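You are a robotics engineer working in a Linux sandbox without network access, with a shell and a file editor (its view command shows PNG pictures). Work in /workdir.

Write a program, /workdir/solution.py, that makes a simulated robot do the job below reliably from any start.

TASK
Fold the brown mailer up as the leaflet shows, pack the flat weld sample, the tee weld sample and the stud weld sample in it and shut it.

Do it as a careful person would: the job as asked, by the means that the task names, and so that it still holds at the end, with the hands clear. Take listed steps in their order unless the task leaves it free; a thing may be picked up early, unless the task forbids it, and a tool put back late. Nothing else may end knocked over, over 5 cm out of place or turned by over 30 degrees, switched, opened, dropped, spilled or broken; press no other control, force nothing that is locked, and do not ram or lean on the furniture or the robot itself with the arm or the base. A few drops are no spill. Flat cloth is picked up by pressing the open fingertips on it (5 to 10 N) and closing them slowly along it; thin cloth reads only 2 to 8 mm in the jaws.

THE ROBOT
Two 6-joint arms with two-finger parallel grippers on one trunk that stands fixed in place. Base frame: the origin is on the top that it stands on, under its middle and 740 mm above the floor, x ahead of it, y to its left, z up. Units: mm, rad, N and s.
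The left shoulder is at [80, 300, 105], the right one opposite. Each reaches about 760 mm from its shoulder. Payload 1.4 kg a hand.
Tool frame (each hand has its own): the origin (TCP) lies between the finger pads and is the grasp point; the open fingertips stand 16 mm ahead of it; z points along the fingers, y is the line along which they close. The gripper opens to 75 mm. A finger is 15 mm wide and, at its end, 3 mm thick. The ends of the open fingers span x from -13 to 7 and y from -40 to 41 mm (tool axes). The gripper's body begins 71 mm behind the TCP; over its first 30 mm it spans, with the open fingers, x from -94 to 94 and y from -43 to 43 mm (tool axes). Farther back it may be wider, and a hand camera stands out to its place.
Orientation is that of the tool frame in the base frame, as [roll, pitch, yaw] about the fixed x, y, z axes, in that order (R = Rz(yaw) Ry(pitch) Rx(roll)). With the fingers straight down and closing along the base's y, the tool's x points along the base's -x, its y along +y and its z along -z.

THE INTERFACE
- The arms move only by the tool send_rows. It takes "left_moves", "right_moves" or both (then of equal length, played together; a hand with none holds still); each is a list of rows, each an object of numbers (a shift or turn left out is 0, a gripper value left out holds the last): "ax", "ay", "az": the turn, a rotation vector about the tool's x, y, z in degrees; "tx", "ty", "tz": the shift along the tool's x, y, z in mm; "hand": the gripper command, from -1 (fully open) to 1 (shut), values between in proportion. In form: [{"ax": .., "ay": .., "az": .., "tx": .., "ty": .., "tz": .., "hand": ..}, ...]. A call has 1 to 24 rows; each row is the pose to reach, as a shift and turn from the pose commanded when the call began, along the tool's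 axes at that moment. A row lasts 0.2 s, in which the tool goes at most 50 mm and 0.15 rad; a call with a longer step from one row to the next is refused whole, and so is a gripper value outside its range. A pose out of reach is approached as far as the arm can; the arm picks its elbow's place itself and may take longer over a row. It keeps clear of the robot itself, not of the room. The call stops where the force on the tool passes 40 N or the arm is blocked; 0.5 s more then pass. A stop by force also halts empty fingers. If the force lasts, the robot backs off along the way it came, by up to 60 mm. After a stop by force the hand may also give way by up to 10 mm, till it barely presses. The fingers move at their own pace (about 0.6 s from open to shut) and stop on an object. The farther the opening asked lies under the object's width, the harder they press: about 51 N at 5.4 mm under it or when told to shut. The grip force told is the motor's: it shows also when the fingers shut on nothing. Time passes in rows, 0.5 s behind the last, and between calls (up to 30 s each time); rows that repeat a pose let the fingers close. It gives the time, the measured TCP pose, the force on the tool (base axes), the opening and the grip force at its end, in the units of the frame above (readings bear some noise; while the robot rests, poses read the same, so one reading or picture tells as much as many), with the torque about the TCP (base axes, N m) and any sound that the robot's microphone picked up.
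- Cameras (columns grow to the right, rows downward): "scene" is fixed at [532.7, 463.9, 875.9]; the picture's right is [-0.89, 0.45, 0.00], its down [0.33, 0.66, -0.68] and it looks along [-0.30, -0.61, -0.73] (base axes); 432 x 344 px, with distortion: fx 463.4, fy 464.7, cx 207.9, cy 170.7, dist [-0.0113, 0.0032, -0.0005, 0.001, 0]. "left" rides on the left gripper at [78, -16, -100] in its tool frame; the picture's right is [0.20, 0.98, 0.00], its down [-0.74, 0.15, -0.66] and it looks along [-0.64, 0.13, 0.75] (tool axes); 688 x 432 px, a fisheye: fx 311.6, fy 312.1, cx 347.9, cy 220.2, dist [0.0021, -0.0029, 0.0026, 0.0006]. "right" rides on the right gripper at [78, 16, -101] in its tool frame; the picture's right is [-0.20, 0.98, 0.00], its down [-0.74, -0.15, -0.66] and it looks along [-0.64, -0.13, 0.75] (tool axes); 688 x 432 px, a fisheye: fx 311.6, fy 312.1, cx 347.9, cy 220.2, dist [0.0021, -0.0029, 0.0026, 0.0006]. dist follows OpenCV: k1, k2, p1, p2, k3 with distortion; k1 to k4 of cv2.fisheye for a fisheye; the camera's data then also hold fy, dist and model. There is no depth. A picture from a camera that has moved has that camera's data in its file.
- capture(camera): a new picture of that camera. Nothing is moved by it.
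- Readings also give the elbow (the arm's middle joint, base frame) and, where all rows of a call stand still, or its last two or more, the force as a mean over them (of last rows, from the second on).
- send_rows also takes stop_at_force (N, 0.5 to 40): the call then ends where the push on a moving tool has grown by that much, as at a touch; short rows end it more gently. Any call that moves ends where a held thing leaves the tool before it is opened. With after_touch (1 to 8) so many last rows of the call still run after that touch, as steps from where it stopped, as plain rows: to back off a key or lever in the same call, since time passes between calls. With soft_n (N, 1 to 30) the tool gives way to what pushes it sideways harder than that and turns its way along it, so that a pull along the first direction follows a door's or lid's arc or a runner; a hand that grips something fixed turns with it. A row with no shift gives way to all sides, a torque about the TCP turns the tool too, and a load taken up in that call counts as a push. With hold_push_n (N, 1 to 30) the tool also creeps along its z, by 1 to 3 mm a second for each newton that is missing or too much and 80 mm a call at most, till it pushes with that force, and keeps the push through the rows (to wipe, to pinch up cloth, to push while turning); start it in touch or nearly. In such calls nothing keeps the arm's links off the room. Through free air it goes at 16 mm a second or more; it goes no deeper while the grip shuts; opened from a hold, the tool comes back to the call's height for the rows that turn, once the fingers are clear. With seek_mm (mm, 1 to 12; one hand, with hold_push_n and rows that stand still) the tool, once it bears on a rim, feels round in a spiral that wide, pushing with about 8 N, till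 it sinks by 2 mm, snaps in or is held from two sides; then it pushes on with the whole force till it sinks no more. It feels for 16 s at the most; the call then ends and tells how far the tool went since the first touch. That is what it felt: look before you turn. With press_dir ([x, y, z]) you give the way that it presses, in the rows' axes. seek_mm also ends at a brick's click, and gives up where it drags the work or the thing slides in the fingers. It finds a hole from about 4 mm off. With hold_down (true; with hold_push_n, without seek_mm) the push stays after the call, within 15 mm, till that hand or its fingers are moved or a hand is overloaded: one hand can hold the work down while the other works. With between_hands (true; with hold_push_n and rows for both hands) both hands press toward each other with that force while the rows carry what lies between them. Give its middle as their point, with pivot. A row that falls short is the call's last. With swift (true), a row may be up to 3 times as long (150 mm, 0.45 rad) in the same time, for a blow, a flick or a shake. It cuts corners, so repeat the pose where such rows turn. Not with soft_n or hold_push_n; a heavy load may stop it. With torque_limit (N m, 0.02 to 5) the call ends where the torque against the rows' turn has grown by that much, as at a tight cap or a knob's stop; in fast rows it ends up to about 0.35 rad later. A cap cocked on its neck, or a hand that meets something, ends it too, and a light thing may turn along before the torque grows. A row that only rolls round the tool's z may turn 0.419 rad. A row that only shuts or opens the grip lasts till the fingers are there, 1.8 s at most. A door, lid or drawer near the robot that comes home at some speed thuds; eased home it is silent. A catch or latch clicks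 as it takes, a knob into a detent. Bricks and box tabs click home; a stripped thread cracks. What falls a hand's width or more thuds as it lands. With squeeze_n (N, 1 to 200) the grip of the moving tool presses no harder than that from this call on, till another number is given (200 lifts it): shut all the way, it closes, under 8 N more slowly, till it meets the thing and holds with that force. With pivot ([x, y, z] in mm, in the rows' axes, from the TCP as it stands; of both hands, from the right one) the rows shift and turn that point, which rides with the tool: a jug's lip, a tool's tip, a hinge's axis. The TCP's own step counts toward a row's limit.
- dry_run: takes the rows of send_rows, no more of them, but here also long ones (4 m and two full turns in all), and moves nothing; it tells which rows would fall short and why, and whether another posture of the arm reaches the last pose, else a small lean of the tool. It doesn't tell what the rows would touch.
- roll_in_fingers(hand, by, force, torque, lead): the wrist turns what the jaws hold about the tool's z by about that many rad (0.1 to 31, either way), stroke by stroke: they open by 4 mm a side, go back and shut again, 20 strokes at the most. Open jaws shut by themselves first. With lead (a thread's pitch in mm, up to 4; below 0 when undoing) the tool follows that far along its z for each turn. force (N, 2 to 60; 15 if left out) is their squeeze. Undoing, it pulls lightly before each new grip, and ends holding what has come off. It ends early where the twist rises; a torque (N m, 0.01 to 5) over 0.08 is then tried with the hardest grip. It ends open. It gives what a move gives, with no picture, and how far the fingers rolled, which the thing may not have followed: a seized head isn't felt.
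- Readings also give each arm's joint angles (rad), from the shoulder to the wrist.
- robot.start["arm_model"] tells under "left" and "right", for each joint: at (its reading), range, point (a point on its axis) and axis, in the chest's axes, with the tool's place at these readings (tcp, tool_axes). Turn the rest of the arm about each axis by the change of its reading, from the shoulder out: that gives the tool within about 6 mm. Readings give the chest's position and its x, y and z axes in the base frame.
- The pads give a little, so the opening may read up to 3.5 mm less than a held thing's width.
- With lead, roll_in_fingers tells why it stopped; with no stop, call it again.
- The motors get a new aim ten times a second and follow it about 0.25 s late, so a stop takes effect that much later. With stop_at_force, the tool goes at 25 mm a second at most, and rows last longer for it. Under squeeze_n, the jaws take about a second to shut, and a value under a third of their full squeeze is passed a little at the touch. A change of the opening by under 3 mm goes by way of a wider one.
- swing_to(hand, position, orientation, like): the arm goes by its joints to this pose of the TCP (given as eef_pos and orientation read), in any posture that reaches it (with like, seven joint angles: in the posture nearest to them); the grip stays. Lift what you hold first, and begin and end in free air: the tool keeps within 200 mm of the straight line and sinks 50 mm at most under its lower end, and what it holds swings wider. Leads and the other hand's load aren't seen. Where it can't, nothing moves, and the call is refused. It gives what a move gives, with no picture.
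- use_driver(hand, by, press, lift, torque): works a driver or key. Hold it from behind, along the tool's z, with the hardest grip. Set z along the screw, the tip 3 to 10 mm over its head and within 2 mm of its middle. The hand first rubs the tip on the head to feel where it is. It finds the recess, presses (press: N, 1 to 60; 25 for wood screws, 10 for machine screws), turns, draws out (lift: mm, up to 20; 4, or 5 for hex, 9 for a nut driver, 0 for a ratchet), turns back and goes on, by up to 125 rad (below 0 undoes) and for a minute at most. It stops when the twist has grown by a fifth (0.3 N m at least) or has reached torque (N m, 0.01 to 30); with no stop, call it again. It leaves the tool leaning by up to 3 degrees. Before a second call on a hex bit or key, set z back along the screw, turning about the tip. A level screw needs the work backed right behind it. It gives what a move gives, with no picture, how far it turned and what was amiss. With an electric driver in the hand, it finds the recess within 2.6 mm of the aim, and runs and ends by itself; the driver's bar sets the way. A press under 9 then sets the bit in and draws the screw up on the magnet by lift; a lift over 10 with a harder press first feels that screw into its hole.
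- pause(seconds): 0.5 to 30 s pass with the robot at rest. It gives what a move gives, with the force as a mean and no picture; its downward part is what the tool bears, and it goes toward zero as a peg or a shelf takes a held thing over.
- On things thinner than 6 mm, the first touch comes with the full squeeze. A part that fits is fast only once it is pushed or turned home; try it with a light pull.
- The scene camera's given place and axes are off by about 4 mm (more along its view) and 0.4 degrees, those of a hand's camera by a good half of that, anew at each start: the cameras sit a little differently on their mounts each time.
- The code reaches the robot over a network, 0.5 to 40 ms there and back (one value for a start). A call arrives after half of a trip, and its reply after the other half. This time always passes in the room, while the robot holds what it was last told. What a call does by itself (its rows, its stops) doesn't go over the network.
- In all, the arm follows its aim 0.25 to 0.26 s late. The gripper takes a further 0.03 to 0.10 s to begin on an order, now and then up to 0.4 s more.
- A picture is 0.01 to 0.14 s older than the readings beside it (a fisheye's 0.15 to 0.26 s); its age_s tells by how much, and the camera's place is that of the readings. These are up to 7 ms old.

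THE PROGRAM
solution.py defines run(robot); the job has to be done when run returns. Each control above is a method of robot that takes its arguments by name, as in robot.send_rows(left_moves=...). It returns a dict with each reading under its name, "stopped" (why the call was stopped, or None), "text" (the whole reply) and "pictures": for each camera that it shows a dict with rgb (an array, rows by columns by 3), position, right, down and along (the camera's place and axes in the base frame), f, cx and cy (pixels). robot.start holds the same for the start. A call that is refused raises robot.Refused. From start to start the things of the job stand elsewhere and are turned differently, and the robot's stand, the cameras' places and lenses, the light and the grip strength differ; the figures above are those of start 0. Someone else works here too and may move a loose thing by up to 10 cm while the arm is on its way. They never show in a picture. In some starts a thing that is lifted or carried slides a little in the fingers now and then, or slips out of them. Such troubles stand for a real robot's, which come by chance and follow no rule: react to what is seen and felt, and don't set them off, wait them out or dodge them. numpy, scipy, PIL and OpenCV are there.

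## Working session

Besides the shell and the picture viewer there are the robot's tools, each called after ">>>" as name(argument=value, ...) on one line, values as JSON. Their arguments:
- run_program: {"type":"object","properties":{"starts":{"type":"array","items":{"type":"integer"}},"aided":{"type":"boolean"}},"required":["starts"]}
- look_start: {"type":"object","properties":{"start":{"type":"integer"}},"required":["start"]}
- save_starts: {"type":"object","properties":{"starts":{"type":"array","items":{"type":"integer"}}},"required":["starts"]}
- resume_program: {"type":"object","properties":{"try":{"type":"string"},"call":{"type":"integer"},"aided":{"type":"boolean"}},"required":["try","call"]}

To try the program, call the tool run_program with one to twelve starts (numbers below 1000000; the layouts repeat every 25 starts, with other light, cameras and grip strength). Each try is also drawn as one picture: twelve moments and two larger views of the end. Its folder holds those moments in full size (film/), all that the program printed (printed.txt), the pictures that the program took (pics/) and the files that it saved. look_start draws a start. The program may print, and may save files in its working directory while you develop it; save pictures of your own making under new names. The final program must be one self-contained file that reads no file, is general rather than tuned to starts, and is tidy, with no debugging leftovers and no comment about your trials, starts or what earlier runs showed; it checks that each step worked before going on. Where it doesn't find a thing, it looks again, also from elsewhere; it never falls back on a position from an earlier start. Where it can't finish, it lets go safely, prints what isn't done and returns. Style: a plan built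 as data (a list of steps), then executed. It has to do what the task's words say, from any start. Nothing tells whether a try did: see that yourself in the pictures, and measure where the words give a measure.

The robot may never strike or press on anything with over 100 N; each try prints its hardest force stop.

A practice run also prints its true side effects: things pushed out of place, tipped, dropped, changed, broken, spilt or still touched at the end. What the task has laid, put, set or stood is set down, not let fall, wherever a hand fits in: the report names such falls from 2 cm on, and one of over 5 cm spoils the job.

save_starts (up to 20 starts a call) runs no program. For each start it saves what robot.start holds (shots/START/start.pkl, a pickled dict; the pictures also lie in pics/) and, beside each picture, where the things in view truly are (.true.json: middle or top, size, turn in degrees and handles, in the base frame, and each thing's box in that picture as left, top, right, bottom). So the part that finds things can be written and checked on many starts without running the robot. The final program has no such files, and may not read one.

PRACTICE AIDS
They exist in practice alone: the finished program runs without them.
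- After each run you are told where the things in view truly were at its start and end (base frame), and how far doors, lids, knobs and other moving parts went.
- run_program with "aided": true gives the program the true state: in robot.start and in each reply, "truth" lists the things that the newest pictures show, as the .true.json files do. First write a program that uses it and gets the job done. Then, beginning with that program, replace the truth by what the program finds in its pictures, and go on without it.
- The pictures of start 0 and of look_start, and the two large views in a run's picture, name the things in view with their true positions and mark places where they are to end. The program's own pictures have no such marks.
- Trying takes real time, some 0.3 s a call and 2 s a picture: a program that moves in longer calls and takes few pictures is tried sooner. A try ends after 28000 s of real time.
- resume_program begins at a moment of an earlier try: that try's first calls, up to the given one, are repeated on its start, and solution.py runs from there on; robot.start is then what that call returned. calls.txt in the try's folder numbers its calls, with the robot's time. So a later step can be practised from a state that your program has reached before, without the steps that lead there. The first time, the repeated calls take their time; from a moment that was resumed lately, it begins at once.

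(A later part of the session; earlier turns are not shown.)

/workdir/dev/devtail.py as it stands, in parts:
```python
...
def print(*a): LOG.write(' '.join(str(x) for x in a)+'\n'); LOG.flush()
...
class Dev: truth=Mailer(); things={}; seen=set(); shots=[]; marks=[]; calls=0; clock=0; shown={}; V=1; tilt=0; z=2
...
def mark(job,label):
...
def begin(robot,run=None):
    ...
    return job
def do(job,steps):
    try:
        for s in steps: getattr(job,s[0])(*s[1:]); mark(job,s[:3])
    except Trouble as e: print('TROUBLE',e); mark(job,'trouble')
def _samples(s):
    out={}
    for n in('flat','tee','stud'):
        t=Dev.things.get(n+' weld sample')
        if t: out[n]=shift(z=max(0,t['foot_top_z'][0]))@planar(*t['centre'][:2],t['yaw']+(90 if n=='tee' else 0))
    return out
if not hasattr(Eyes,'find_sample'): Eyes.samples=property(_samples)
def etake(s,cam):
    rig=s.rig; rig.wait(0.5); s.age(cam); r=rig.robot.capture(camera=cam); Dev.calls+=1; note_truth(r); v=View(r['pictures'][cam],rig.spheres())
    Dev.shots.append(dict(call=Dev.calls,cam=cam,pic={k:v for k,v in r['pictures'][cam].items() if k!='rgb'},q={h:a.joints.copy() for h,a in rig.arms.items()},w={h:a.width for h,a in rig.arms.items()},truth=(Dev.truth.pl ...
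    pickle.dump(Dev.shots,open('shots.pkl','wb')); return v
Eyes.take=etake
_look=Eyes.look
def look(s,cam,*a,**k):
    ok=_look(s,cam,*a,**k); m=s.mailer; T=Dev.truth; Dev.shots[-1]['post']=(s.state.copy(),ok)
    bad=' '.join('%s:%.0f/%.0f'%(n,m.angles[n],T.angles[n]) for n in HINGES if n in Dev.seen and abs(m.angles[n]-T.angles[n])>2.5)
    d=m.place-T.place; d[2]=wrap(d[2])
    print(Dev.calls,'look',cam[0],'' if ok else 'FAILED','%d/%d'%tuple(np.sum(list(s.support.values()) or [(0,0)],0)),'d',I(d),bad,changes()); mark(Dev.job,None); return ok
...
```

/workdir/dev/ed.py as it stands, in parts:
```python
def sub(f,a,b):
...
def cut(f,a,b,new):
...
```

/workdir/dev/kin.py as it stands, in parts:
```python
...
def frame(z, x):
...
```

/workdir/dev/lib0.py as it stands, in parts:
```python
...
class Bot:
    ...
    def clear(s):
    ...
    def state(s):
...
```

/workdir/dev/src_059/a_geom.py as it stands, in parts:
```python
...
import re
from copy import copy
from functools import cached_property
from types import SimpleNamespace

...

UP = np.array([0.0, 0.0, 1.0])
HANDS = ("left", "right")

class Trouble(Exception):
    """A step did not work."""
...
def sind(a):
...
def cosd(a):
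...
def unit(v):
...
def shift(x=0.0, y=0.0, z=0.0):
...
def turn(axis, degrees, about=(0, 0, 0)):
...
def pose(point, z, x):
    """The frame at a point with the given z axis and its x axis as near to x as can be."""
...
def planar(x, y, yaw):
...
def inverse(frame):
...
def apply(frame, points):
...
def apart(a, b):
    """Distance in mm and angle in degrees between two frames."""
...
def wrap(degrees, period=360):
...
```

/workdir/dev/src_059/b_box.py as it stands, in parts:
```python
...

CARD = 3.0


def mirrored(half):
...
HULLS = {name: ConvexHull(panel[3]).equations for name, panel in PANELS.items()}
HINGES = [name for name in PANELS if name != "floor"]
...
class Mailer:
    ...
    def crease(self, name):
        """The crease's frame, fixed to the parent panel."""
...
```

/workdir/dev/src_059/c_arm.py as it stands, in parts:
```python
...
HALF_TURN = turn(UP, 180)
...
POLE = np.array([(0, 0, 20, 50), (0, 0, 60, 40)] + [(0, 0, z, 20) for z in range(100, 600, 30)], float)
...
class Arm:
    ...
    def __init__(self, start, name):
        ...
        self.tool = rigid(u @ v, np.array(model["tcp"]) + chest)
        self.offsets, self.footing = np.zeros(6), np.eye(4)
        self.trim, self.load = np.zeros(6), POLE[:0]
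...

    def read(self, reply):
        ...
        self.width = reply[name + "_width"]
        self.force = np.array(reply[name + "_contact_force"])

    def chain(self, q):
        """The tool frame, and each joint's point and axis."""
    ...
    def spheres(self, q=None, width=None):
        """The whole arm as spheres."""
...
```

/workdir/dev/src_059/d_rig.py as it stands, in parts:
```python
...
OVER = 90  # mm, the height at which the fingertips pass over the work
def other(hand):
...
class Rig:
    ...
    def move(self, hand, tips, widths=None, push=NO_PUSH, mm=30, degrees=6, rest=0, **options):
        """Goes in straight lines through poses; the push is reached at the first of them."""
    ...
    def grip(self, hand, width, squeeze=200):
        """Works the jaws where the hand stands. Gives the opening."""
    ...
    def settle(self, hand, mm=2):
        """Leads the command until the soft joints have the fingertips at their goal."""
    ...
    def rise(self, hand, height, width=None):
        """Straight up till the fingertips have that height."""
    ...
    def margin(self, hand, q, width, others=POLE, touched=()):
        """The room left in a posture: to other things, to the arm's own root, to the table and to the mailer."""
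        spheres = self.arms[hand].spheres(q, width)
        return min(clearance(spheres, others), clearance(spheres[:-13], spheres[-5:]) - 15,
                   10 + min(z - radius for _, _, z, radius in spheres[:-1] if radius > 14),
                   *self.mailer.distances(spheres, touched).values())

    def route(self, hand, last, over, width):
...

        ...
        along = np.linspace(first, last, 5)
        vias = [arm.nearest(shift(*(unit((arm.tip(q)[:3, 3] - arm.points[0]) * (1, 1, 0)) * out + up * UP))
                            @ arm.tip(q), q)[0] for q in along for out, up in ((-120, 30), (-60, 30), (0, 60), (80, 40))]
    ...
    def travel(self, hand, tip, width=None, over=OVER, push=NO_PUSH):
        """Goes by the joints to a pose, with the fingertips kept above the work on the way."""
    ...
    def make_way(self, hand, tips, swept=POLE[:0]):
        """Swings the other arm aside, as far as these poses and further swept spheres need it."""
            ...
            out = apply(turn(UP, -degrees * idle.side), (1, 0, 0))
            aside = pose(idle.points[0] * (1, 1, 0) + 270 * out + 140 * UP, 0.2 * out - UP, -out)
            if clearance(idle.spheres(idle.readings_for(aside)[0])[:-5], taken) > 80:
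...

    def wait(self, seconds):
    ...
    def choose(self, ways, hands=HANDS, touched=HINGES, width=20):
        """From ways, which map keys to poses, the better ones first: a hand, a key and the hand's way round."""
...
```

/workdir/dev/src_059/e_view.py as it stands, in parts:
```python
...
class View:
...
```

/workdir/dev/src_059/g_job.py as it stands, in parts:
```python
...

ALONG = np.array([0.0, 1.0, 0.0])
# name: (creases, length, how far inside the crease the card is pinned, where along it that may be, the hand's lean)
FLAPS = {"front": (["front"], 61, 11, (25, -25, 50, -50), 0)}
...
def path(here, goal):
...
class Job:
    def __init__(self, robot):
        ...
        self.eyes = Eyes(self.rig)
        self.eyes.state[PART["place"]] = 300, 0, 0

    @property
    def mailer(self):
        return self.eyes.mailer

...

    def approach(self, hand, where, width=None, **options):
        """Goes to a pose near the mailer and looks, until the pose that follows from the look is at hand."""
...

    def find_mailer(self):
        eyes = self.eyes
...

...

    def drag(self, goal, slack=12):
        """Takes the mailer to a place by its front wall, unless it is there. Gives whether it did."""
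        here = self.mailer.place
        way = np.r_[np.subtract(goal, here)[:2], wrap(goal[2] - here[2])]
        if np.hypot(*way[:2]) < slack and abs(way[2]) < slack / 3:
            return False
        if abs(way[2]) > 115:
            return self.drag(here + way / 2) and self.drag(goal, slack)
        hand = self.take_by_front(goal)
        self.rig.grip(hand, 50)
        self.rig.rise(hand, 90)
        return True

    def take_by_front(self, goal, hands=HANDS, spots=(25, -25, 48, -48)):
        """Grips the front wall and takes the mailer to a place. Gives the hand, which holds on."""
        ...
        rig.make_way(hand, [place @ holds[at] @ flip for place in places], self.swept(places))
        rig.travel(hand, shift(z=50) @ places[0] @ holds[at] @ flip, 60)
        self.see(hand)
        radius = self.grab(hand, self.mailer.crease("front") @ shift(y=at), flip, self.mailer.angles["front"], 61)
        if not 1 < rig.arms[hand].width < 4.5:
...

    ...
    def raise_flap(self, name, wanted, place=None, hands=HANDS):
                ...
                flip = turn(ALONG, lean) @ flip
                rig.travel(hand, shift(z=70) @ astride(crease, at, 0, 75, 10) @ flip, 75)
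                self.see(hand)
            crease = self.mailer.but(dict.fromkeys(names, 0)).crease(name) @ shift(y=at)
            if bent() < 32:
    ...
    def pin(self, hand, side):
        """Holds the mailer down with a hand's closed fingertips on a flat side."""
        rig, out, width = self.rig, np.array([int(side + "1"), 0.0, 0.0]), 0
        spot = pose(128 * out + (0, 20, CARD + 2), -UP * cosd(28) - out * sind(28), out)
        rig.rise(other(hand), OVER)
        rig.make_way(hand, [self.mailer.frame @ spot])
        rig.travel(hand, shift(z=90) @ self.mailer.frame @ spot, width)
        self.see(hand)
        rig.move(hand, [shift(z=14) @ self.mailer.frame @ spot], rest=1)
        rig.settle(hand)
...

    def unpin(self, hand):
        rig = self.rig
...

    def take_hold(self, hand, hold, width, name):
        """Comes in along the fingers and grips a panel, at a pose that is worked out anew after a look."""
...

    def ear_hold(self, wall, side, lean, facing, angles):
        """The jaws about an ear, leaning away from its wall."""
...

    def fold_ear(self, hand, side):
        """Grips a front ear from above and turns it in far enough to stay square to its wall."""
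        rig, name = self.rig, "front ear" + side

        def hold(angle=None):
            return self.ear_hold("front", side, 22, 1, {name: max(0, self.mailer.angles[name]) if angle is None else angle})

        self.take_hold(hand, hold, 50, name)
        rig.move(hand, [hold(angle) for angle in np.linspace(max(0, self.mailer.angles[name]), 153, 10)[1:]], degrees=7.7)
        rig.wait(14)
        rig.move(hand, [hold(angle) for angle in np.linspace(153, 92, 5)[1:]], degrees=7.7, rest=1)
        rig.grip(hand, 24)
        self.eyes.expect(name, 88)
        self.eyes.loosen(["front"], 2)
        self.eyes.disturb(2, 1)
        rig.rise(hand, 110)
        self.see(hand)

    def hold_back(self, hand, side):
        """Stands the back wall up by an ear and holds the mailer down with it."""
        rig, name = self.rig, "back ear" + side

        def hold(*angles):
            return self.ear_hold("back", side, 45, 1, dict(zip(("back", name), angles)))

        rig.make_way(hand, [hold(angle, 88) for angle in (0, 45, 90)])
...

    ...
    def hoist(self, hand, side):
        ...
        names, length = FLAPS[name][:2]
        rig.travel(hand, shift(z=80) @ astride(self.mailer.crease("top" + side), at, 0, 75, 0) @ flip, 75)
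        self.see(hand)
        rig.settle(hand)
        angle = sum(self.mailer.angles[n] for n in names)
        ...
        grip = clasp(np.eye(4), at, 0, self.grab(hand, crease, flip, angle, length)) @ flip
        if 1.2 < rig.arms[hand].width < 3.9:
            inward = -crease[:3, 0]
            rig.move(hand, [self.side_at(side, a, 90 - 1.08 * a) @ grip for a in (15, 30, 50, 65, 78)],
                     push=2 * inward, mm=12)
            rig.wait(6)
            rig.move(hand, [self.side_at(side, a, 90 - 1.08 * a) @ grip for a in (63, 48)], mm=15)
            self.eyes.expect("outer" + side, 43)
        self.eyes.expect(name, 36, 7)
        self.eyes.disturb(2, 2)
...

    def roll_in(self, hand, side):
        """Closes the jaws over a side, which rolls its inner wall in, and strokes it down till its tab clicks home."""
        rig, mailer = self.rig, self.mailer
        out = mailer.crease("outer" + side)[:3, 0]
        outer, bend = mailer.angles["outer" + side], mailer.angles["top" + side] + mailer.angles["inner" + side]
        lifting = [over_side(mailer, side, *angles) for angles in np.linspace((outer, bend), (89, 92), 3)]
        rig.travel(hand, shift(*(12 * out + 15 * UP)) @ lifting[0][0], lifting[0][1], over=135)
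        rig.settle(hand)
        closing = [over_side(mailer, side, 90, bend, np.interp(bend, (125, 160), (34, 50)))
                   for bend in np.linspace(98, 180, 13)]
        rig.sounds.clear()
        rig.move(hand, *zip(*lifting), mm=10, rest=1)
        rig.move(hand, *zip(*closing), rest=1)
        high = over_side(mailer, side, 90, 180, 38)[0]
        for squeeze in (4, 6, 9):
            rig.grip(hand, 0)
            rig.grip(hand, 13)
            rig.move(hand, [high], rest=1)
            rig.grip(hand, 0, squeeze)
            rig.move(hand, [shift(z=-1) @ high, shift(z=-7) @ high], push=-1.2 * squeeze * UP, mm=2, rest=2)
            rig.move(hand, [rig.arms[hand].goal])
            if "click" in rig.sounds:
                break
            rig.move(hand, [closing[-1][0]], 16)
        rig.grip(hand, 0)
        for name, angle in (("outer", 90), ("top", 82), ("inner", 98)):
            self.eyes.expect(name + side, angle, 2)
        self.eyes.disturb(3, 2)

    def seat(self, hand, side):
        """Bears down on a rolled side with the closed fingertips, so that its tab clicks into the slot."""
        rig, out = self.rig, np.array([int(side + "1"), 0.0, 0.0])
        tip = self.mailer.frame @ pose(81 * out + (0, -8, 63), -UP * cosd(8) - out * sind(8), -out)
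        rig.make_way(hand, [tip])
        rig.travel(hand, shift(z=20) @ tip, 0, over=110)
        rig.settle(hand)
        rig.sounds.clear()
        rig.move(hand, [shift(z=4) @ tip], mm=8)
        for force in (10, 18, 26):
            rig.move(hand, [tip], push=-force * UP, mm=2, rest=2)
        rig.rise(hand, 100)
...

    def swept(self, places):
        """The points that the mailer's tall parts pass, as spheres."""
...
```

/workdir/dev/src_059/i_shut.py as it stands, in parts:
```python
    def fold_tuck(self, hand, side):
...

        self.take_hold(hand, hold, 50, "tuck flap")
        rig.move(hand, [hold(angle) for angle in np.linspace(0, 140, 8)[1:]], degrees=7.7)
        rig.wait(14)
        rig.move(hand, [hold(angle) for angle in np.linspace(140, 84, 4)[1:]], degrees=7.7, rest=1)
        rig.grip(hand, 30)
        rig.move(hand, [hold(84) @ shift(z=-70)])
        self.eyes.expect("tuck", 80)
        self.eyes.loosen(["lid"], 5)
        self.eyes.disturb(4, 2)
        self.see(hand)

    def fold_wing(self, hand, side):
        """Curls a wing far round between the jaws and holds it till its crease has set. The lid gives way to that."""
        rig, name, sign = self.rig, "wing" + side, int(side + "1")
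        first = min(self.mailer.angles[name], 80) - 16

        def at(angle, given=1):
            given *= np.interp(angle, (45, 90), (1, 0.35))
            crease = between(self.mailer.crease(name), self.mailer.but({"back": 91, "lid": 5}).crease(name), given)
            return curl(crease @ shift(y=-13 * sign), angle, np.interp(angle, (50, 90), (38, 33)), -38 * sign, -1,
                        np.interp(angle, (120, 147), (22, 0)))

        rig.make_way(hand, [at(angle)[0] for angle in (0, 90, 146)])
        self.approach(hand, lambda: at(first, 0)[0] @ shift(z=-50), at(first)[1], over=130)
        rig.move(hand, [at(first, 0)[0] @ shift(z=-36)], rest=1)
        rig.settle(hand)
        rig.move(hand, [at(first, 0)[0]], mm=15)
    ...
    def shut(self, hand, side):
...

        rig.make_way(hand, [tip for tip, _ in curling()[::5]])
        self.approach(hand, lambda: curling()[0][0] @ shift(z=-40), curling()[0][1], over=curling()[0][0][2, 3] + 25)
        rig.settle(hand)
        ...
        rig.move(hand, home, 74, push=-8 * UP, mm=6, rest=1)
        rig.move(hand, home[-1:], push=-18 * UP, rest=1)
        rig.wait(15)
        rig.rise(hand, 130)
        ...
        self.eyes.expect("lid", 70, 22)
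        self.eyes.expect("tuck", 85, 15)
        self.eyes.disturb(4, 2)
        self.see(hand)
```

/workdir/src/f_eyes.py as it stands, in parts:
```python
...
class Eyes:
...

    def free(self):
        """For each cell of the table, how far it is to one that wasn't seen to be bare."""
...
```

```bash
cd /workdir; python3 - <<'E'
exec(open('dev/ed.py').read())
G='g_job.py'
sub('a_geom.py','''UP = np.array([0.0, 0.0, 1.0])
''','''AHEAD, ALONG, UP = np.eye(3)
''')
sub(G,'''ALONG = np.array([0.0, 1.0, 0.0])
''','''# Places (x, y, turn) at which both arms reach the mailer for each part of the work.
FOR_FLAPS, FOR_FIRST_SIDE, FOR_SECOND_SIDE = (270, 0, 90), (268, -20, 232), (268, -30, 303)
FOR_PACKING, FOR_TUCK, FOR_LID = (268, 0, 270), (270, -170, 270), (240, 0, 290)
''')
sub(G,'''        self.eyes.state[PART["place"]] = 300, 0, 0
''','''        self.eyes.state[PART["place"]] = 300, 0, 0
        self.lookouts = [(hand, bearing, roll) for hand in HANDS
                         for bearing, roll in ((0, -90), (0, 90), (0, 0), (-45, -70), (45, 70), (-45, 45), (45, -45))]
        self.picked_at = None
''')
cut(G,'    def find_mailer','    def drag','''    def look_around(self):
        """Takes the hands to one place after another from which they see the table. Yields the hand each time."""
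        rig = self.rig
        for _ in list(self.lookouts):
            hand, bearing, roll = self.lookouts.pop(0)
            self.lookouts.append((hand, bearing, roll))
            ahead = apply(turn(UP, bearing), AHEAD)
            tip = pose(rig.arms[hand].foot + 260 * ahead + 160 * UP, 0.2 * ahead - UP, -apply(turn(UP, roll), ahead))
            if rig.room(hand, [tip], ()) > 8:
                rig.make_way(hand, [tip])
                rig.travel(hand, tip, 6, over=150)
                yield hand

    def find_mailer(self):
        eyes = self.eyes
        for hand in HANDS:
            eyes.see_fingers(View(self.rig.robot.start["pictures"][hand]), hand)
        cameras = chain(["scene"], (camera for hand in self.look_around() for camera in ("scene", hand)))
        if not any(eyes.locate(eyes.take(camera), camera, 480, 180) for camera in cameras):
            raise Trouble("the mailer isn't to be seen")
        eyes.tell_arms()

    def circle(self, hand):
        """Looks at the mailer from one side after another. Yields each time whether it was recognised."""
        rig, foot = self.rig, self.rig.arms[hand].foot
        for roll, tilt, back in ((0, 8, 70), (80, 12, 60), (0, 35, 200), (-80, 12, 60)):
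            aim = apply(self.mailer.frame, (0, 40, 0))
            ahead = unit(aim - foot)
            facing = apply(turn(UP, roll), ahead)
            away = aim - back * facing - foot
            reaches = sorted(range(220, 500, 40), key=lambda reach: abs(reach - np.linalg.norm(away)))
            tips = (pose(foot + unit(away) * reach + 130 * UP, ahead * sind(lean) - UP * cosd(lean), -facing)
                    for reach in reaches for lean in (tilt, tilt + 12))
            tip = next((tip for tip in tips if rig.room(hand, [tip], (), 75) > 12), None)
            if tip is not None:
                rig.make_way(hand, [tip])
                rig.travel(hand, tip, 75, over=120)
                yield self.eyes.look(hand)

    def survey(self, hand):
        """Looks at the mailer from several sides, which shows how far the arm's readings are off."""
        for seen in self.circle(hand):
            if seen:
                self.eyes.note_table()
        if self.eyes.unaimed(hand):
            raise Trouble("the %s hand's camera doesn't show the mailer" % hand)

    def let_go(self, hand):
        """Ends a hand's push and its grip, and draws it back and up."""
        rig, arm = self.rig, self.rig.arms[hand]
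        if len(arm.load):
            rig.travel(hand, shift(z=12) @ self.picked_at, over=100)
            rig.move(hand, [self.picked_at], mm=4, rest=2)
            arm.load = POLE[:0]
        if arm.gripping:
            rig.move(hand, [arm.goal])
            rig.grip(hand, arm.width + 24)
            rig.move(hand, [arm.goal @ shift(z=-55)])
        rig.rise(hand, OVER)
        self.eyes.disturb(2, 1)

    def recover(self, creases):
        """Lets go and looks at the mailer anew, taking little for granted about these creases."""
        for hand in HANDS:
            self.let_go(hand)
        self.eyes.disturb(8, 4)
        self.eyes.loosen(creases, 18)
        self.eyes.look("scene")
        for hand in HANDS:
            any(self.circle(hand))

''')
cut(G,'    def drag','    def take_by_front','''    def drag(self, goal, slack=12):
        """Takes the mailer to a place by its front wall, unless it is there. Gives whether it did."""
        for attempt in range(4):
            here = self.mailer.place
            way = np.r_[np.subtract(goal, here)[:2], wrap(goal[2] - here[2])]
            if max(np.hypot(*way[:2]), 3 * abs(way[2])) < (max(slack, 24) if attempt else slack):
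                return attempt > 0
            hand = self.take_by_front(here + way / 2 if abs(way[2]) > 115 else goal)
            self.rig.grip(hand, 50)
            self.rig.rise(hand, 90)
            self.see(hand)
        raise Trouble("the mailer doesn't follow the hand")

''')
cut(G,'    def unpin','    def take_hold','')
cut(G,'    def take_hold','    def ear_hold','''    def take_hold(self, hand, hold, width, name, thickness=CARD, **options):
        """Comes in along the fingers and grips a panel, at a pose that is worked out anew after a look."""
        rig = self.rig
        rig.make_way(hand, [hold()])
        self.approach(hand, lambda: hold() @ shift(z=-60), width, **options)
        rig.move(hand, [hold() @ shift(z=-32)], rest=1)
        rig.settle(hand)
        rig.move(hand, [hold()], mm=16, rest=1)
        if not -2 < rig.grip(hand, 0) - thickness < 3:
            raise Trouble("the %s hand has missed the %s" % (hand, name))

''')
cut(G,'    def approach','    def look_around','''    def approach(self, hand, where, width=None, blind=False, **options):
        """Goes to a pose near the mailer and looks, until the pose that follows from the look is at hand."""
        rig = self.rig
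        for _ in range(3):
            rig.travel(hand, where(), width, **options)
            (self.eyes.look if blind else self.see)(hand)
            mm, degrees = apart(rig.arms[hand].goal, where())
            if mm < 25 and degrees < 12:
                return
        rig.travel(hand, where(), width, **options)

''')
sub(G,'''        rig.travel(hand, shift(z=50) @ places[0] @ holds[at] @ flip, 60)
        self.see(hand)
        radius''','''        self.approach(hand, lambda: shift(z=50) @ self.mailer.frame @ holds[at] @ flip, 60)
        places = path(self.mailer.place, goal)
        radius''')
sub(G,'''                rig.travel(hand, shift(z=70) @ astride(crease, at, 0, 75, 10) @ flip, 75)
                self.see(hand)
''','''                self.approach(hand, lambda: shift(z=70) @ astride(self.mailer.crease(name), at, 0, 75, 10) @ flip, 75)
''')
sub(G,'''        rig.travel(hand, shift(z=90) @ self.mailer.frame @ spot, width)
        self.see(hand)
''','''        self.approach(hand, lambda: shift(z=90) @ self.mailer.frame @ spot, 0)
''')
sub(G,'''        rig, out, width = self.rig, np.array([int(side + "1"), 0.0, 0.0]), 0
''','''        rig, out = self.rig, int(side + "1") * AHEAD
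''')
cut(G,'    def fold_ear','    def hold_back','''    def fold_ear(self, hand, side):
        """Grips a front ear from above and turns it in far enough to stay square to its wall."""
        rig, name = self.rig, "front ear" + side

        def hold(angle=None):
            return self.ear_hold("front", side, 22, 1, {name: max(0, self.mailer.angles[name]) if angle is None else angle})

        if self.mailer.angles[name] > 76:
            return
        self.drag(FOR_FLAPS, 20)
        self.pin(other(hand), OPPOSITE[side])
        self.take_hold(hand, hold, 50, name)
        rig.move(hand, [hold(angle) for angle in np.linspace(max(0, self.mailer.angles[name]), 153, 10)[1:]], degrees=7.7)
        rig.wait(14)
        rig.move(hand, [hold(angle) for angle in np.linspace(153, 92, 5)[1:]], degrees=7.7, rest=1)
        rig.grip(hand, 24)
        self.eyes.expect(name, 88, 12)
        self.eyes.loosen(["front"], 2)
        rig.rise(hand, 110)
        self.let_go(other(hand))
        self.see(hand)
        if self.mailer.angles[name] < 76:
            raise Trouble("the %s doesn't stay in" % name)

''')
sub(G,'''        rig.travel(hand, shift(z=80) @ astride(self.mailer.crease("top" + side), at, 0, 75, 0) @ flip, 75)
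        self.see(hand)
''','''        self.approach(hand, lambda: shift(z=80) @ astride(self.mailer.crease("top" + side), at, 0, 75, 0) @ flip, 75)
''')
sub(G,'''        if 1.2 < rig.arms[hand].width < 3.9:
            inward = -crease[:3, 0]
            rig.move(hand, [self.side_at(side, a, 90 - 1.08 * a) @ grip for a in (15, 30, 50, 65, 78)],
                     push=2 * inward, mm=12)
            rig.wait(6)
            rig.move(hand, [self.side_at(side, a, 90 - 1.08 * a) @ grip for a in (63, 48)], mm=15)
            self.eyes.expect("outer" + side, 43)
''','''        if not 1.2 < rig.arms[hand].width < 3.9:
            raise Trouble("the %s hand has missed the side" % hand)
        rig.move(hand, [self.side_at(side, a, 90 - 1.08 * a) @ grip for a in (15, 30, 50, 65, 78)],
                 push=-2 * crease[:3, 0], mm=12)
        rig.wait(6)
        rig.move(hand, [self.side_at(side, a, 90 - 1.08 * a) @ grip for a in (63, 48)], mm=15)
        self.eyes.expect("outer" + side, 43)
''')
cut(G,'    def roll_in','    def swept','''    def roll_in(self, hand, side):
        """Closes the jaws over a side, which rolls its inner wall in."""
        rig, mailer = self.rig, self.mailer
        out = mailer.crease("outer" + side)[:3, 0]
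        outer, bend = mailer.angles["outer" + side], mailer.angles["top" + side] + mailer.angles["inner" + side]
        lifting = [over_side(mailer, side, *angles) for angles in np.linspace((outer, bend), (89, 92), 3)]
        rig.travel(hand, shift(*(12 * out + 15 * UP)) @ lifting[0][0], lifting[0][1], over=135)
        rig.settle(hand)
        closing = [over_side(mailer, side, 90, bend, np.interp(bend, (125, 160), (34, 50)))
                   for bend in np.linspace(98, 180, 13)]
        rig.move(hand, *zip(*lifting), mm=10, rest=1)
        rig.move(hand, *zip(*closing), rest=1)
        if not 6 < rig.grip(hand, 0) < 14:
            raise Trouble("the side hasn't rolled in")
        rig.wait(5)
        for name, angle in (("outer", 90), ("top", 78), ("inner", 102), ("back ear", 90), ("front ear", 90)):
            self.eyes.expect(name + side, angle, 2)
        self.eyes.disturb(3, 2)

    def pinch_side(self, hand, side, depth):
        """Grips a rolled side from above."""
        self.take_hold(hand, lambda: over_side(self.mailer, side, 90, 180, depth)[0], 34, "side", 3 * CARD, over=110)

    def hold_side(self, hand, side, goal):
        """Takes the mailer to a place by a rolled side and holds it down there."""
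        rig, arm = self.rig, self.rig.arms[hand]
        self.pinch_side(hand, side, 42)
        places = path(self.mailer.place, goal)
        hold = inverse(places[0]) @ arm.goal
        rig.make_way(hand, [place @ hold for place in places], self.swept(places))
        before = arm.tip()
        rig.move(hand, [shift(z=1.5) @ place @ hold for place in places], mm=22, degrees=5)
        rig.move(hand, [places[-1] @ hold], push=-14 * UP, rest=1)
        self.eyes.carried(arm.tip() @ inverse(before), 2, 1)
        self.eyes.tell_arms()

    def seat(self, hand, side):
        """Bears down on a rolled side with the closed fingertips, so that its tab goes into the slot."""
        rig, out = self.rig, int(side + "1") * AHEAD
        spot = pose(82 * out + (0, -8, 63), 0.03 * out - UP, -out)
        rig.make_way(hand, [self.mailer.frame @ spot])
        rig.travel(hand, shift(z=20) @ self.mailer.frame @ spot, 0, over=110)
        rig.settle(hand)
        rig.move(hand, [shift(z=4) @ self.mailer.frame @ spot], mm=8)
        for force in (10, 18, 26):
            rig.move(hand, [self.mailer.frame @ spot], push=-force * UP, mm=2, rest=2)
        rig.rise(hand, 100)
        for name, angle in (("top", 88), ("inner", 92)):
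            self.eyes.expect(name + side, angle, 2)

    def rolled(self, side):
        return self.mailer.angles["outer" + side] > 84 and self.mailer.angles["inner" + side] > 85

    def fold_side(self, hand, side):
        """Stands a side up against the ears, rolls its inner wall in and presses it down till its tab clicks."""
        rig, holder = self.rig, other(hand)
        rig.sounds.clear()
        if not self.rolled(side):
            if self.rolled(OPPOSITE[side]):
                self.hold_side(holder, OPPOSITE[side], FOR_SECOND_SIDE)
            else:
                self.drag(FOR_FIRST_SIDE)
                self.hold_back(holder, OPPOSITE[side])
            if self.mailer.angles["outer" + side] < 30:
                self.hoist(hand, side)
            if self.mailer.angles["top" + side] < 30:
                self.press_ridge(hand, side)
            self.roll_in(hand, side)
            self.let_go(holder)
            self.let_go(hand)
            self.eyes.expect("back", 83, 3)
            self.see(hand)
        for attempt in range(3):
            if attempt:
                self.pinch_side(hand, side, 50)
                self.let_go(hand)
            self.seat(hand, side)
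            self.see(hand)
            if "click" in rig.sounds:
                return
        print("The %s hand heard no click from its side's tab." % hand)

''')
sub('b_box.py','''CARD = 3.0
''','''CARD = 3.0
OPPOSITE = {"+": "-", "-": "+"}
''')
sub('a_geom.py','''from types import''','''from itertools import chain
from types import''')
sub('c_arm.py','''        self.offsets, self.footing =''','''        self.foot = self.points[0] * (1, 1, 0)
        self.offsets, self.footing =''')
sub('c_arm.py','''        self.force = np.array(reply[name + "_contact_force"])
''','''        self.gripping = self.width > 1 and reply[name + "_finger_force"] > 3
        self.force = np.array(reply[name + "_contact_force"])
''')
sub('d_rig.py','idle.points[0] * (1, 1, 0) + 270','idle.foot + 270')
sub('d_rig.py','''unit((arm.tip(q)[:3, 3] - arm.points[0]) * (1, 1, 0))''','''unit(arm.tip(q)[:3, 3] * (1, 1, 0) - arm.foot)''')
sub('d_rig.py','''        """The room left in a posture: to other things, to the arm's own root, to the table and to the mailer."""''','''        """The room left in a posture: to other things, the arm's own root, the table, the stand's rear and the mailer."""''')
sub('d_rig.py','''                   10 + min(z - radius for _, _, z, radius in spheres[:-1] if radius > 14),
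''','''                   10 + min(z - radius for _, _, z, radius in spheres[:-1] if radius > 14),
                   80 + min(x - radius + 0.35 * z for x, _, z, radius in spheres[:-2]),
''')
E
cat > src/h_pack.py <<'E'

    def find_sample(self, name):
        """Where a sample lies on the table. Looks around for it if that isn't known."""
        eyes, lookouts = self.eyes, self.look_around()
        while eyes.sample(name) is None:
            hand = next(lookouts, None)
            if not hand:
                raise Trouble("the %s sample isn't to be seen" % name)
            eyes.glance(hand)
            eyes.note_table()
        return eyes.sample(name)

    def reach(self, hand, place):
        return np.hypot(*(place[:2] - self.rig.arms[hand].foot[:2]))

    def pick(self, hand, name):
        """Grips a sample from above and lifts it. Gives the fingertips' pose in the sample's frame."""
        rig, eyes, arm, (across, weight, along) = self.rig, self.eyes, self.rig.arms[hand], SAMPLES[name]

        def grasp(tilt):
            tip = planar(*eyes.sample(name)) @ pose((along, 0, 4), -UP, AHEAD)
            tip = turn(np.cross(tip[:3, 3] - arm.foot, UP), tilt, tip[:3, 3]) @ tip
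            return shift(z=abs(tip[2, 1]) * (across / 2 + 6)) @ tip

        for _ in range(4):
            place = self.find_sample(name)
            least = max(0, 0.2 * (self.reach(hand, place) - 420))
            _, tilt, flip = rig.choose({tilt: [grasp(tilt)] for tilt in (least, least + 6, -8, -15)}, [hand], (), 60)
            hover = grasp(tilt) @ flip @ shift(z=-70)
            rig.make_way(hand, [grasp(tilt) @ flip])
            rig.travel(hand, hover, across + 34)
            eyes.glance(hand)
            fit, seen = eyes.samples_in(eyes.plan(place, 220, 5)).get(name, (0, None))
            eyes.sightings[name] = [(1, seen)] if fit > 0.55 else []
            if fit > 0.55 and max(np.hypot(*np.subtract(seen, place)[:2]), abs(wrap(seen[2] - place[2], 180))) < 20:
                break
        else:
            raise Trouble("the %s sample isn't where it was seen" % name)
        flip = min((np.eye(4), HALF_TURN), key=lambda flip: apart(grasp(tilt) @ flip, hover)[1])
        tip = self.picked_at = grasp(tilt) @ flip
        rig.move(hand, [tip @ shift(z=-28)], rest=1)
        rig.settle(hand)
        rig.move(hand, [tip], mm=12, rest=1)
        rig.grip(hand, 0)
        self.check_grip(hand, name)
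        arm.load = np.array([(x, 0, 11, 16) for x in (-36, -12, 12, 36)], float)
        rig.move(hand, [tip @ shift(z=-20)], push=weight * UP, mm=10)
        fingers = tip[:3, 2] @ planar(*seen)[:3, :3] * (1, 0, 1)
        return pose((along, 0, 4), fingers, flip[0, 0] * AHEAD)

    def check_grip(self, hand, name):
        arm = self.rig.arms[hand]
        if abs(arm.width - SAMPLES[name][0] + 1) > 3.5:
            arm.load = POLE[:0]
            self.eyes.sightings[name] = []
            raise Trouble("the %s sample isn't in the %s hand" % (name, hand))

    def set_down(self, hand, name, goal):
        """Lowers the sample in a hand till the fingertips are at a pose, and lets go of it."""
        rig, (across, weight, _) = self.rig, SAMPLES[name]
        self.check_grip(hand, name)
        rig.settle(hand)
        rig.move(hand, [goal @ shift(z=-10)], push=weight * UP, mm=14, rest=1)
        rig.settle(hand)
        self.check_grip(hand, name)
        rig.move(hand, [goal], mm=3, rest=2)
        rig.arms[hand].load = POLE[:0]
        rig.grip(hand, across + 8)
        rig.move(hand, [goal @ shift(z=-25), goal @ shift(z=-85)], mm=14)

    def in_the_way(self, points):
        """Which points of the table the hands or the flat blank will pass over while it is folded."""
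        taken = np.linalg.norm(points[..., :2] - FOR_FLAPS[:2], axis=-1) < 250
        for place in path(self.mailer.place, FOR_FLAPS) + path(FOR_FLAPS, FOR_FIRST_SIDE):
            flat = apply(inverse(place), points)[..., :2]
            for hull in HULLS.values():
                taken |= (flat @ hull[:, :2].T + hull[:, 2]).max(-1) < 32
        return taken

    def free_spot(self, name, place):
        """A hand that reaches a sample, and a place for it on bare table and out of the way; or None."""
        rig, eyes, options = self.rig, self.eyes, []
        known = [footprint(k, eyes.sample(k)) for k in SAMPLES if k != name and eyes.sample(k) is not None]
        nearest = min(self.reach(hand, place) for hand in HANDS)
        for hand in (hand for hand in HANDS if self.reach(hand, place) <= max(nearest, 530)):
            x, y, _ = rig.arms[hand].foot
            spots = np.array([(x + reach * cosd(bearing), y + reach * sind(bearing), bearing + yaw)
                              for reach in range(170, 380, 15) for bearing in range(-90, 91, 5) for yaw in (0, 90)])
            points = np.array([footprint(name, spot) for spot in spots])
            room = eyes.free(points).min(1)
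            for others in known:
                room = np.minimum(room, np.linalg.norm(points[:, :, None] - others, axis=3).min((1, 2)) - 22)
            cost = (0.02 * np.linalg.norm(spots[:, :2] - place[:2], axis=1) + 0.1 * max(0, self.reach(hand, place) - 420)
                    + 0.04 * np.abs(np.hypot(spots[:, 0] - x, spots[:, 1] - y) - 270) - np.minimum(room, 26)
                    - 0.06 * np.linalg.norm(spots[:, :2] - FOR_FLAPS[:2], axis=1).clip(0, 400))
            usable = (room > 12) & ~self.in_the_way(points).any(1)
            options += [(price, hand, tuple(spot)) for price, spot in zip(cost[usable], spots[usable])]
        for _, hand, spot in sorted(options)[:40]:
            tip = planar(*spot) @ pose(4 * UP, -UP, AHEAD)
            if max(rig.room(hand, [tip @ flip], (), 60) for flip in (np.eye(4), HALF_TURN)) > 15:
                return hand, spot
        return None

    def clear_away(self, name):
        """Sets a sample aside if it lies where the mailer is to be folded, or nearly out of reach."""
        rig, eyes, lookouts = self.rig, self.eyes, self.look_around()
        place = self.find_sample(name)
        if not self.in_the_way(footprint(name, place)).any() and min(self.reach(hand, place) for hand in HANDS) < 440:
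            return
        while not self.free_spot(name, place):
            hand = next(lookouts, None)
            if not hand:
                raise Trouble("there is no free place for the %s sample" % name)
            eyes.glance(hand)
            eyes.note_table()
        hand, spot = self.free_spot(name, place)
        hold = self.pick(hand, name)
        spot = max((np.add(spot, (0, 0, half)) for half in (0, 180)),
                   key=lambda spot: rig.room(hand, [planar(*spot) @ hold], (), 60))
        rig.make_way(hand, [planar(*spot) @ hold])
        rig.travel(hand, shift(z=40) @ planar(*spot) @ hold, over=48, push=SAMPLES[name][1] * UP)
        self.set_down(hand, name, planar(*spot) @ hold)
        eyes.sightings[name] = [(1, tuple(spot))]
        eyes.disturb(2, 1)

    def pack(self, name, x, y, roll):
        """Lays a sample on the mailer's floor, x toward the hand that brought the tee or brings this one."""
        rig, eyes = self.rig, self.eyes
        self.drag(FOR_PACKING, 18)
        hand = min(HANDS, key=lambda hand: self.reach(hand, self.find_sample(name)))
        side = rig.arms[hand].side
        x *= np.sign(eyes.packed["tee"][0]) if "tee" in eyes.packed else side
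        hold = self.pick(hand, name)
        hold = turn(UP, 180 * (hold[0, 0] * side < 0)) @ hold

        def goal():
            return self.mailer.frame @ shift(x, y - 15, CARD) @ turn(AHEAD, roll) @ shift(y=15) @ hold

        rig.make_way(hand, [goal()])
        self.approach(hand, lambda: goal() @ shift(z=-85), over=100, push=SAMPLES[name][1] * UP)
        self.set_down(hand, name, goal())
        eyes.sightings[name] = []
        self.see(hand)
        if eyes.sample_inside(name) is None:
            print("The %s sample was set down in the mailer, but the picture doesn't show it clearly." % name)
        eyes.packed[name] = (x, y, 0) if eyes.sample_inside(name) is None else eyes.sample_inside(name)
E
python3 - <<'E'
exec(open('/workdir/dev/ed.py').read())
cut('f_eyes.py','    def free(self',None,'''    def free(self, points):
        """How far points of the table are from anything that wasn't seen to be bare table."""
        i, j = np.moveaxis(np.round((points[..., :2] - TABLE[0] + TABLE[1]) / 5).astype(int), -1, 0)
        return 5 * cv2.distanceTransform(np.uint8(self.table > 0), cv2.DIST_L2, 3)[i, j]
''')
I='i_shut.py'
sub(I,'''        self.take_hold(hand, hold, 50, "tuck flap")
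        rig.move(hand, [hold(angle) for angle in np.linspace(0, 140, 8)[1:]], degrees=7.7)
        rig.wait(14)
''','''        if self.mailer.angles["tuck"] > 62:
            return
        self.drag(FOR_TUCK)
        self.take_hold(hand, hold, 50, "tuck flap", blind=True)
        rig.move(hand, [hold(angle) for angle in np.linspace(self.mailer.angles["tuck"], 140, 8)[1:]], degrees=7.7)
        rig.wait(14)
        if not rig.arms[hand].gripping:
            raise Trouble("the tuck flap has slipped from the %s hand" % hand)
''')
sub(I,'''        self.eyes.expect("tuck", 80)
        self.eyes.loosen(["lid"], 5)
        self.eyes.disturb(4, 2)
        self.see(hand)
''','''        self.eyes.expect("tuck", 77)
        self.eyes.loosen(["lid"], 5)
        self.eyes.disturb(4, 2)
        self.eyes.look("scene")
''')
sub(I,'''    def fold_wing(self, hand, side):
''','''    def fold_wing(self, hand, side):
        """Folds a wing in, far enough for it to pass inside the side wall."""
        if self.mailer.angles["wing" + side] > 86.5:
            return
        self.hold_front(other(hand), FOR_PACKING)
        for _ in range(3):
            self.curl_wing(hand, side)
            if self.mailer.angles["wing" + side] > 86.5:
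                break
        self.let_go(other(hand))
        if self.mailer.angles["wing" + side] < 82:
            raise Trouble("the wing doesn't stay in")

    def curl_wing(self, hand, side):
''')
sub(I,'''        rig.make_way(hand, [tip for tip, _ in curling()[::5]])
''','''        if self.mailer.angles["lid"] > 80:
            return
        self.drag(FOR_LID, 18)
        rig.make_way(hand, [tip for tip, _ in curling()[::5]])
''')
sub(I,'''        rig.move(hand, home[-1:], push=-18 * UP, rest=1)
''','''        rig.move(hand, home[-1:], push=-10 * UP, rest=1)
''')
sub(I,'''        self.eyes.expect("tuck", 85, 15)
        self.eyes.disturb(4, 2)
        self.see(hand)
''','''        self.eyes.expect("tuck", 85, 15)
        self.eyes.disturb(4, 2)
        self.see(hand)
        if self.mailer.angles["lid"] < 80:
            raise Trouble("the lid has sprung open")
''')
E
cat > src/y_plan.py <<'E'


# ---------------------------------------------------------------- the plan

def creases(*names):
    return [hinge for hinge in HINGES if hinge.startswith(names)]


# (what is done, the creases that may be anywhere if it fails, the action, its values)
PLAN = [
    ("find the mailer", [], Job.find_mailer),
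    ("aim the right hand", [], Job.survey, "right"),
    ("aim the left hand", [], Job.survey, "left"),
    ("clear the flat sample away", [], Job.clear_away, "flat"),
    ("clear the tee sample away", [], Job.clear_away, "tee"),
    ("clear the stud sample away", [], Job.clear_away, "stud"),
    ("raise the front wall", ["front"], Job.raise_flap, "front", 55),
    ("square the front wall", ["front"], Job.raise_flap, "front", 80, FOR_FLAPS),
    ("raise the first side's edge", ["inner+"], Job.raise_flap, "inner+", 32, FOR_FLAPS),
    ("raise the second side's edge", ["inner-"], Job.raise_flap, "inner-", 32, FOR_FLAPS),
    ("fold the first back ear", ["back ear+"], Job.raise_flap, "back ear+", 82, FOR_FLAPS),
    ("fold the second back ear", ["back ear-"], Job.raise_flap, "back ear-", 82, FOR_FLAPS),
    ("fold the first front ear", ["front ear+"], Job.fold_ear, "left", "+"),
    ("fold the second front ear", ["front ear-"], Job.fold_ear, "right", "-"),
    ("fold the back wall and one side", ["back", "outer-", "top-", "inner-"], Job.fold_side, "left", "-"),
    ("fold the other side", ["outer+", "top+", "inner+"], Job.fold_side, "right", "+"),
    ("pack the flat sample", [], Job.pack, "flat", 10, 31, 20),
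    ("pack the tee sample", [], Job.pack, "tee", 41, -16, 0),
    ("pack the stud sample", [], Job.pack, "stud", -22, -16, 0),
    ("fold the tuck flap", ["lid", "tuck"], Job.fold_tuck, "left", "-"),
    ("fold the first wing", ["wing-"], Job.fold_wing, "left", "-"),
    ("fold the second wing", ["wing+"], Job.fold_wing, "right", "+"),
    ("shut the lid", ["lid", "tuck"], Job.shut, "right", "+"),
]
ATTEMPTS = 4


def carry_out(job, what, loose, action, *values):
    """Does a step, if need be several times. Gives whether it worked."""
    for attempt in range(ATTEMPTS):
        try:
            if attempt:
                job.recover(loose)
            action(job, *values)
            return True
        except (Trouble, job.rig.robot.Refused) as trouble:
            print("Trying to %s: %s." % (what, trouble))
    return False


def run(robot):
    job = Job(robot)
    for index, step in enumerate(PLAN):
        if not carry_out(job, *step):
            for hand in HANDS:
                with suppress(Trouble, robot.Refused):
                    job.let_go(hand)
            print("Not done: " + "; ".join(step[0] for step in PLAN[index:]) + ".")
            return
    print("The mailer is folded, packed and shut.")
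E
python3 - <<'E'
exec(open('/workdir/dev/ed.py').read())
sub('a_geom.py','from copy import','from contextlib import suppress\nfrom copy import')
cut('y_plan.py','def creases','# (what is done','')
s=open('/workdir/dev/devtail.py').read()
i=s.index('def do(job'); j=s.index('def etake')
s=s[:i]+'''def do(job,steps):
    try:
        for s in steps: getattr(job,s[0])(*s[1:]); mark(job,s[:3])
    except Trouble as e: print('TROUBLE',e); mark(job,'trouble')
_recover=Job.recover
def recover(s,c): print('TROUBLE recover'); mark(s,None); _recover(s,c); mark(s,'recovered')
Job.recover=recover
def plan(job,first=0,last=99):
    for k,step in list(enumerate(PLAN))[first:last]:
        if not carry_out(job,*step): mark(job,'GAVE UP %d'%k); return False
        mark(job,'%d %s'%(k,step[0]))
    return True
_in=Eyes.samples_in
def samples_in(s,p):
    f=_in(s,p); out=''
    for n,(fit,pl) in f.items():
        k=Dev.things.get(n+' weld sample')
        out+=' %s %.2f'%(n,fit)+(' d'+I([pl[0]-k['centre'][0],pl[1]-k['centre'][1],wrap(pl[2]-k['yaw']-(90 if n=='tee' else 0),PERIOD[n])]) if k else '')
    print(Dev.calls,'samples',out); return f
Eyes.samples_in=samples_in
'''+s[j:]
open('/workdir/dev/devtail.py','w').write(s)
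s=open('/workdir/dev/fake2').read()
i=s.index("withw('roll_in'"); j=s.index('JOB=[]')
s=s[:i]+'''withw('roll_in',9); withw('pinch_side',9)
_pick=Job.pick
def pick(s,hand,name): MINW[0]=SAMPLES[name][0]-1; return _pick(s,hand,name)
Job.pick=pick
_sd=Job.set_down
def sd(s,hand,name,goal):
    _sd(s,hand,name,goal); MINW[0]=2.5
Job.set_down=sd
def places(s):
    out={}
    for k in SAMPLES:
        t=T.get(k+' weld sample',dict(centre=[150,600],yaw=0)); out[k]=(1,s.sample(k) or (*t['centre'][:2],t['yaw']+(90 if k=='tee' else 0)))
    return out
Eyes.samples_in=lambda s,p:places(s); Eyes.plan=lambda *a:None; Eyes.glance=lambda *a:None; Eyes.sample_inside=lambda s,k:None
def note(s):
    s.table[:]=-1; s.table[(-100+420)//5:(320+420)//5,(-700+720)//5:((435 if n%25 in(11,17,23) else 700)+720)//5]=1
    s.table[(15+420)//5:(110+420)//5,(190+720)//5:(410+720)//5]=-1
    for k,v in places(s).items(): s.sightings[k]=[v]
Eyes.note_table=note; Eyes.unaimed=lambda *a:False
_seat=Job.seat
def seat(s,*a): _seat(s,*a); s.rig.sounds.append('click')
Job.seat=seat
_cw=Job.curl_wing
def cw(s,h,side): _cw(s,h,side); s.eyes.expect('wing'+side,89,1); s.eyes.tell_arms()
Job.curl_wing=cw
_ex=Eyes.expect
Eyes.expect=lambda s,k,a,sp=8:_ex(s,k,90 if (k,a)==('lid',70) else a,sp)
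'''+s[j:]
s=s.replace("h+'_finger_force':0","h+'_finger_force':50*(a.width<=MINW[0]+.01 and a.width>1)").replace("a.width=max(MINW[0],37.5*(1-m['hand']))","a.width=max(MINW[0]*(a.width>=MINW[0]),37.5*(1-m['hand']))")
s=s.replace("startswith(('TROU','#'))","startswith(('TROU','#','Try'))")
open('/workdir/dev/fake2','w').write(s)
E
cat > /tmp/e1.py <<'E'
def run(robot):
    job=begin(robot); plan(job)
E
dev/mk2 < /tmp/e1.py; time dev/fake2 11 2>&1 | tail -60
```

```text
2 0 find the mailer t=0 pics=1 {'gap': 999, 'pole': 999, 'table': 999, 'short': 0}
5 1 aim the right hand t=10 pics=4 {'gap': 300, 'pole': 55, 'table': 117, 'short': 0}
11 2 aim the left hand t=27 pics=8 {'gap': 63, 'pole': 25, 'table': 112, 'short': 0}
26 3 clear the flat sample away t=46 pics=8 {'gap': 98, 'pole': 74, 'table': 26, 'short': 0}
43 4 clear the tee sample away t=75 pics=8 {'gap': 103, 'pole': 121, 'table': 35, 'short': 0}
43 5 clear the stud sample away t=75 pics=8 {'gap': 999, 'pole': 999, 'table': 999, 'short': 0}
76 6 raise the front wall t=139 pics=12 {'gap': 313, 'pole': 108, 'table': -4, 'short': 0}
98 7 square the front wall t=183 pics=16 {'gap': 138, 'pole': 60, 'table': 20, 'short': 0}
121 8 raise the first side's edge t=221 pics=19 {'gap': 174, 'pole': 85, 'table': -13, 'short': 0}
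144 9 raise the second side's edge t=257 pics=22 {'gap': 55, 'pole': 85, 'table': -13, 'short': 0}
181 10 fold the first back ear t=329 pics=26 {'gap': 67, 'pole': 36, 'table': -30, 'short': 0}
217 11 fold the second back ear t=402 pics=30 {'gap': 65, 'pole': 52, 'table': -17, 'short': 0}
237 12 fold the first front ear t=449 pics=33 {'gap': 29, 'pole': 117, 'table': 21, 'short': 0}
255 13 fold the second front ear t=488 pics=36 {'gap': 29, 'pole': 145, 'table': 21, 'short': 0}
327 14 fold the back wall and one side t=610 pics=46 {'gap': 52, 'pole': 33, 'table': 19, 'short': 0}
380 15 fold the other side t=702 pics=52 {'gap': 16, 'pole': 66, 'table': 38, 'short': 0}
406 16 pack the flat sample t=741 pics=56 {'gap': 127, 'pole': 115, 'table': 32, 'short': 0}
422 17 pack the tee sample t=766 pics=58 {'gap': 163, 'pole': 118, 'table': 36, 'short': 0}
# route l 17 rows margin -2, 0.3s
438 18 pack the stud sample t=791 pics=60 {'gap': 169, 'pole': -8, 'table': 39, 'short': 0}
# route r 14 rows margin 4, 0.2s
459 19 fold the tuck flap t=842 pics=64 {'gap': 145, 'pole': 128, 'table': 53, 'short': 0}
# route r 15 rows margin 1, 0.3s
480 20 fold the first wing t=890 pics=67 {'gap': 35, 'pole': 136, 'table': 66, 'short': 0}
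# route l 28 rows margin 1, 0.5s
503 21 fold the second wing t=940 pics=70 {'gap': 35, 'pole': 101, 'table': 66, 'short': 0}
# route r 30 rows margin 1, 0.5s
528 22 shut the lid t=995 pics=74 {'gap': 90, 'pole': 87, 'table': 71, 'short': 0}
real	0m18.467s
user	0m18.431s
sys	0m0.127s
```

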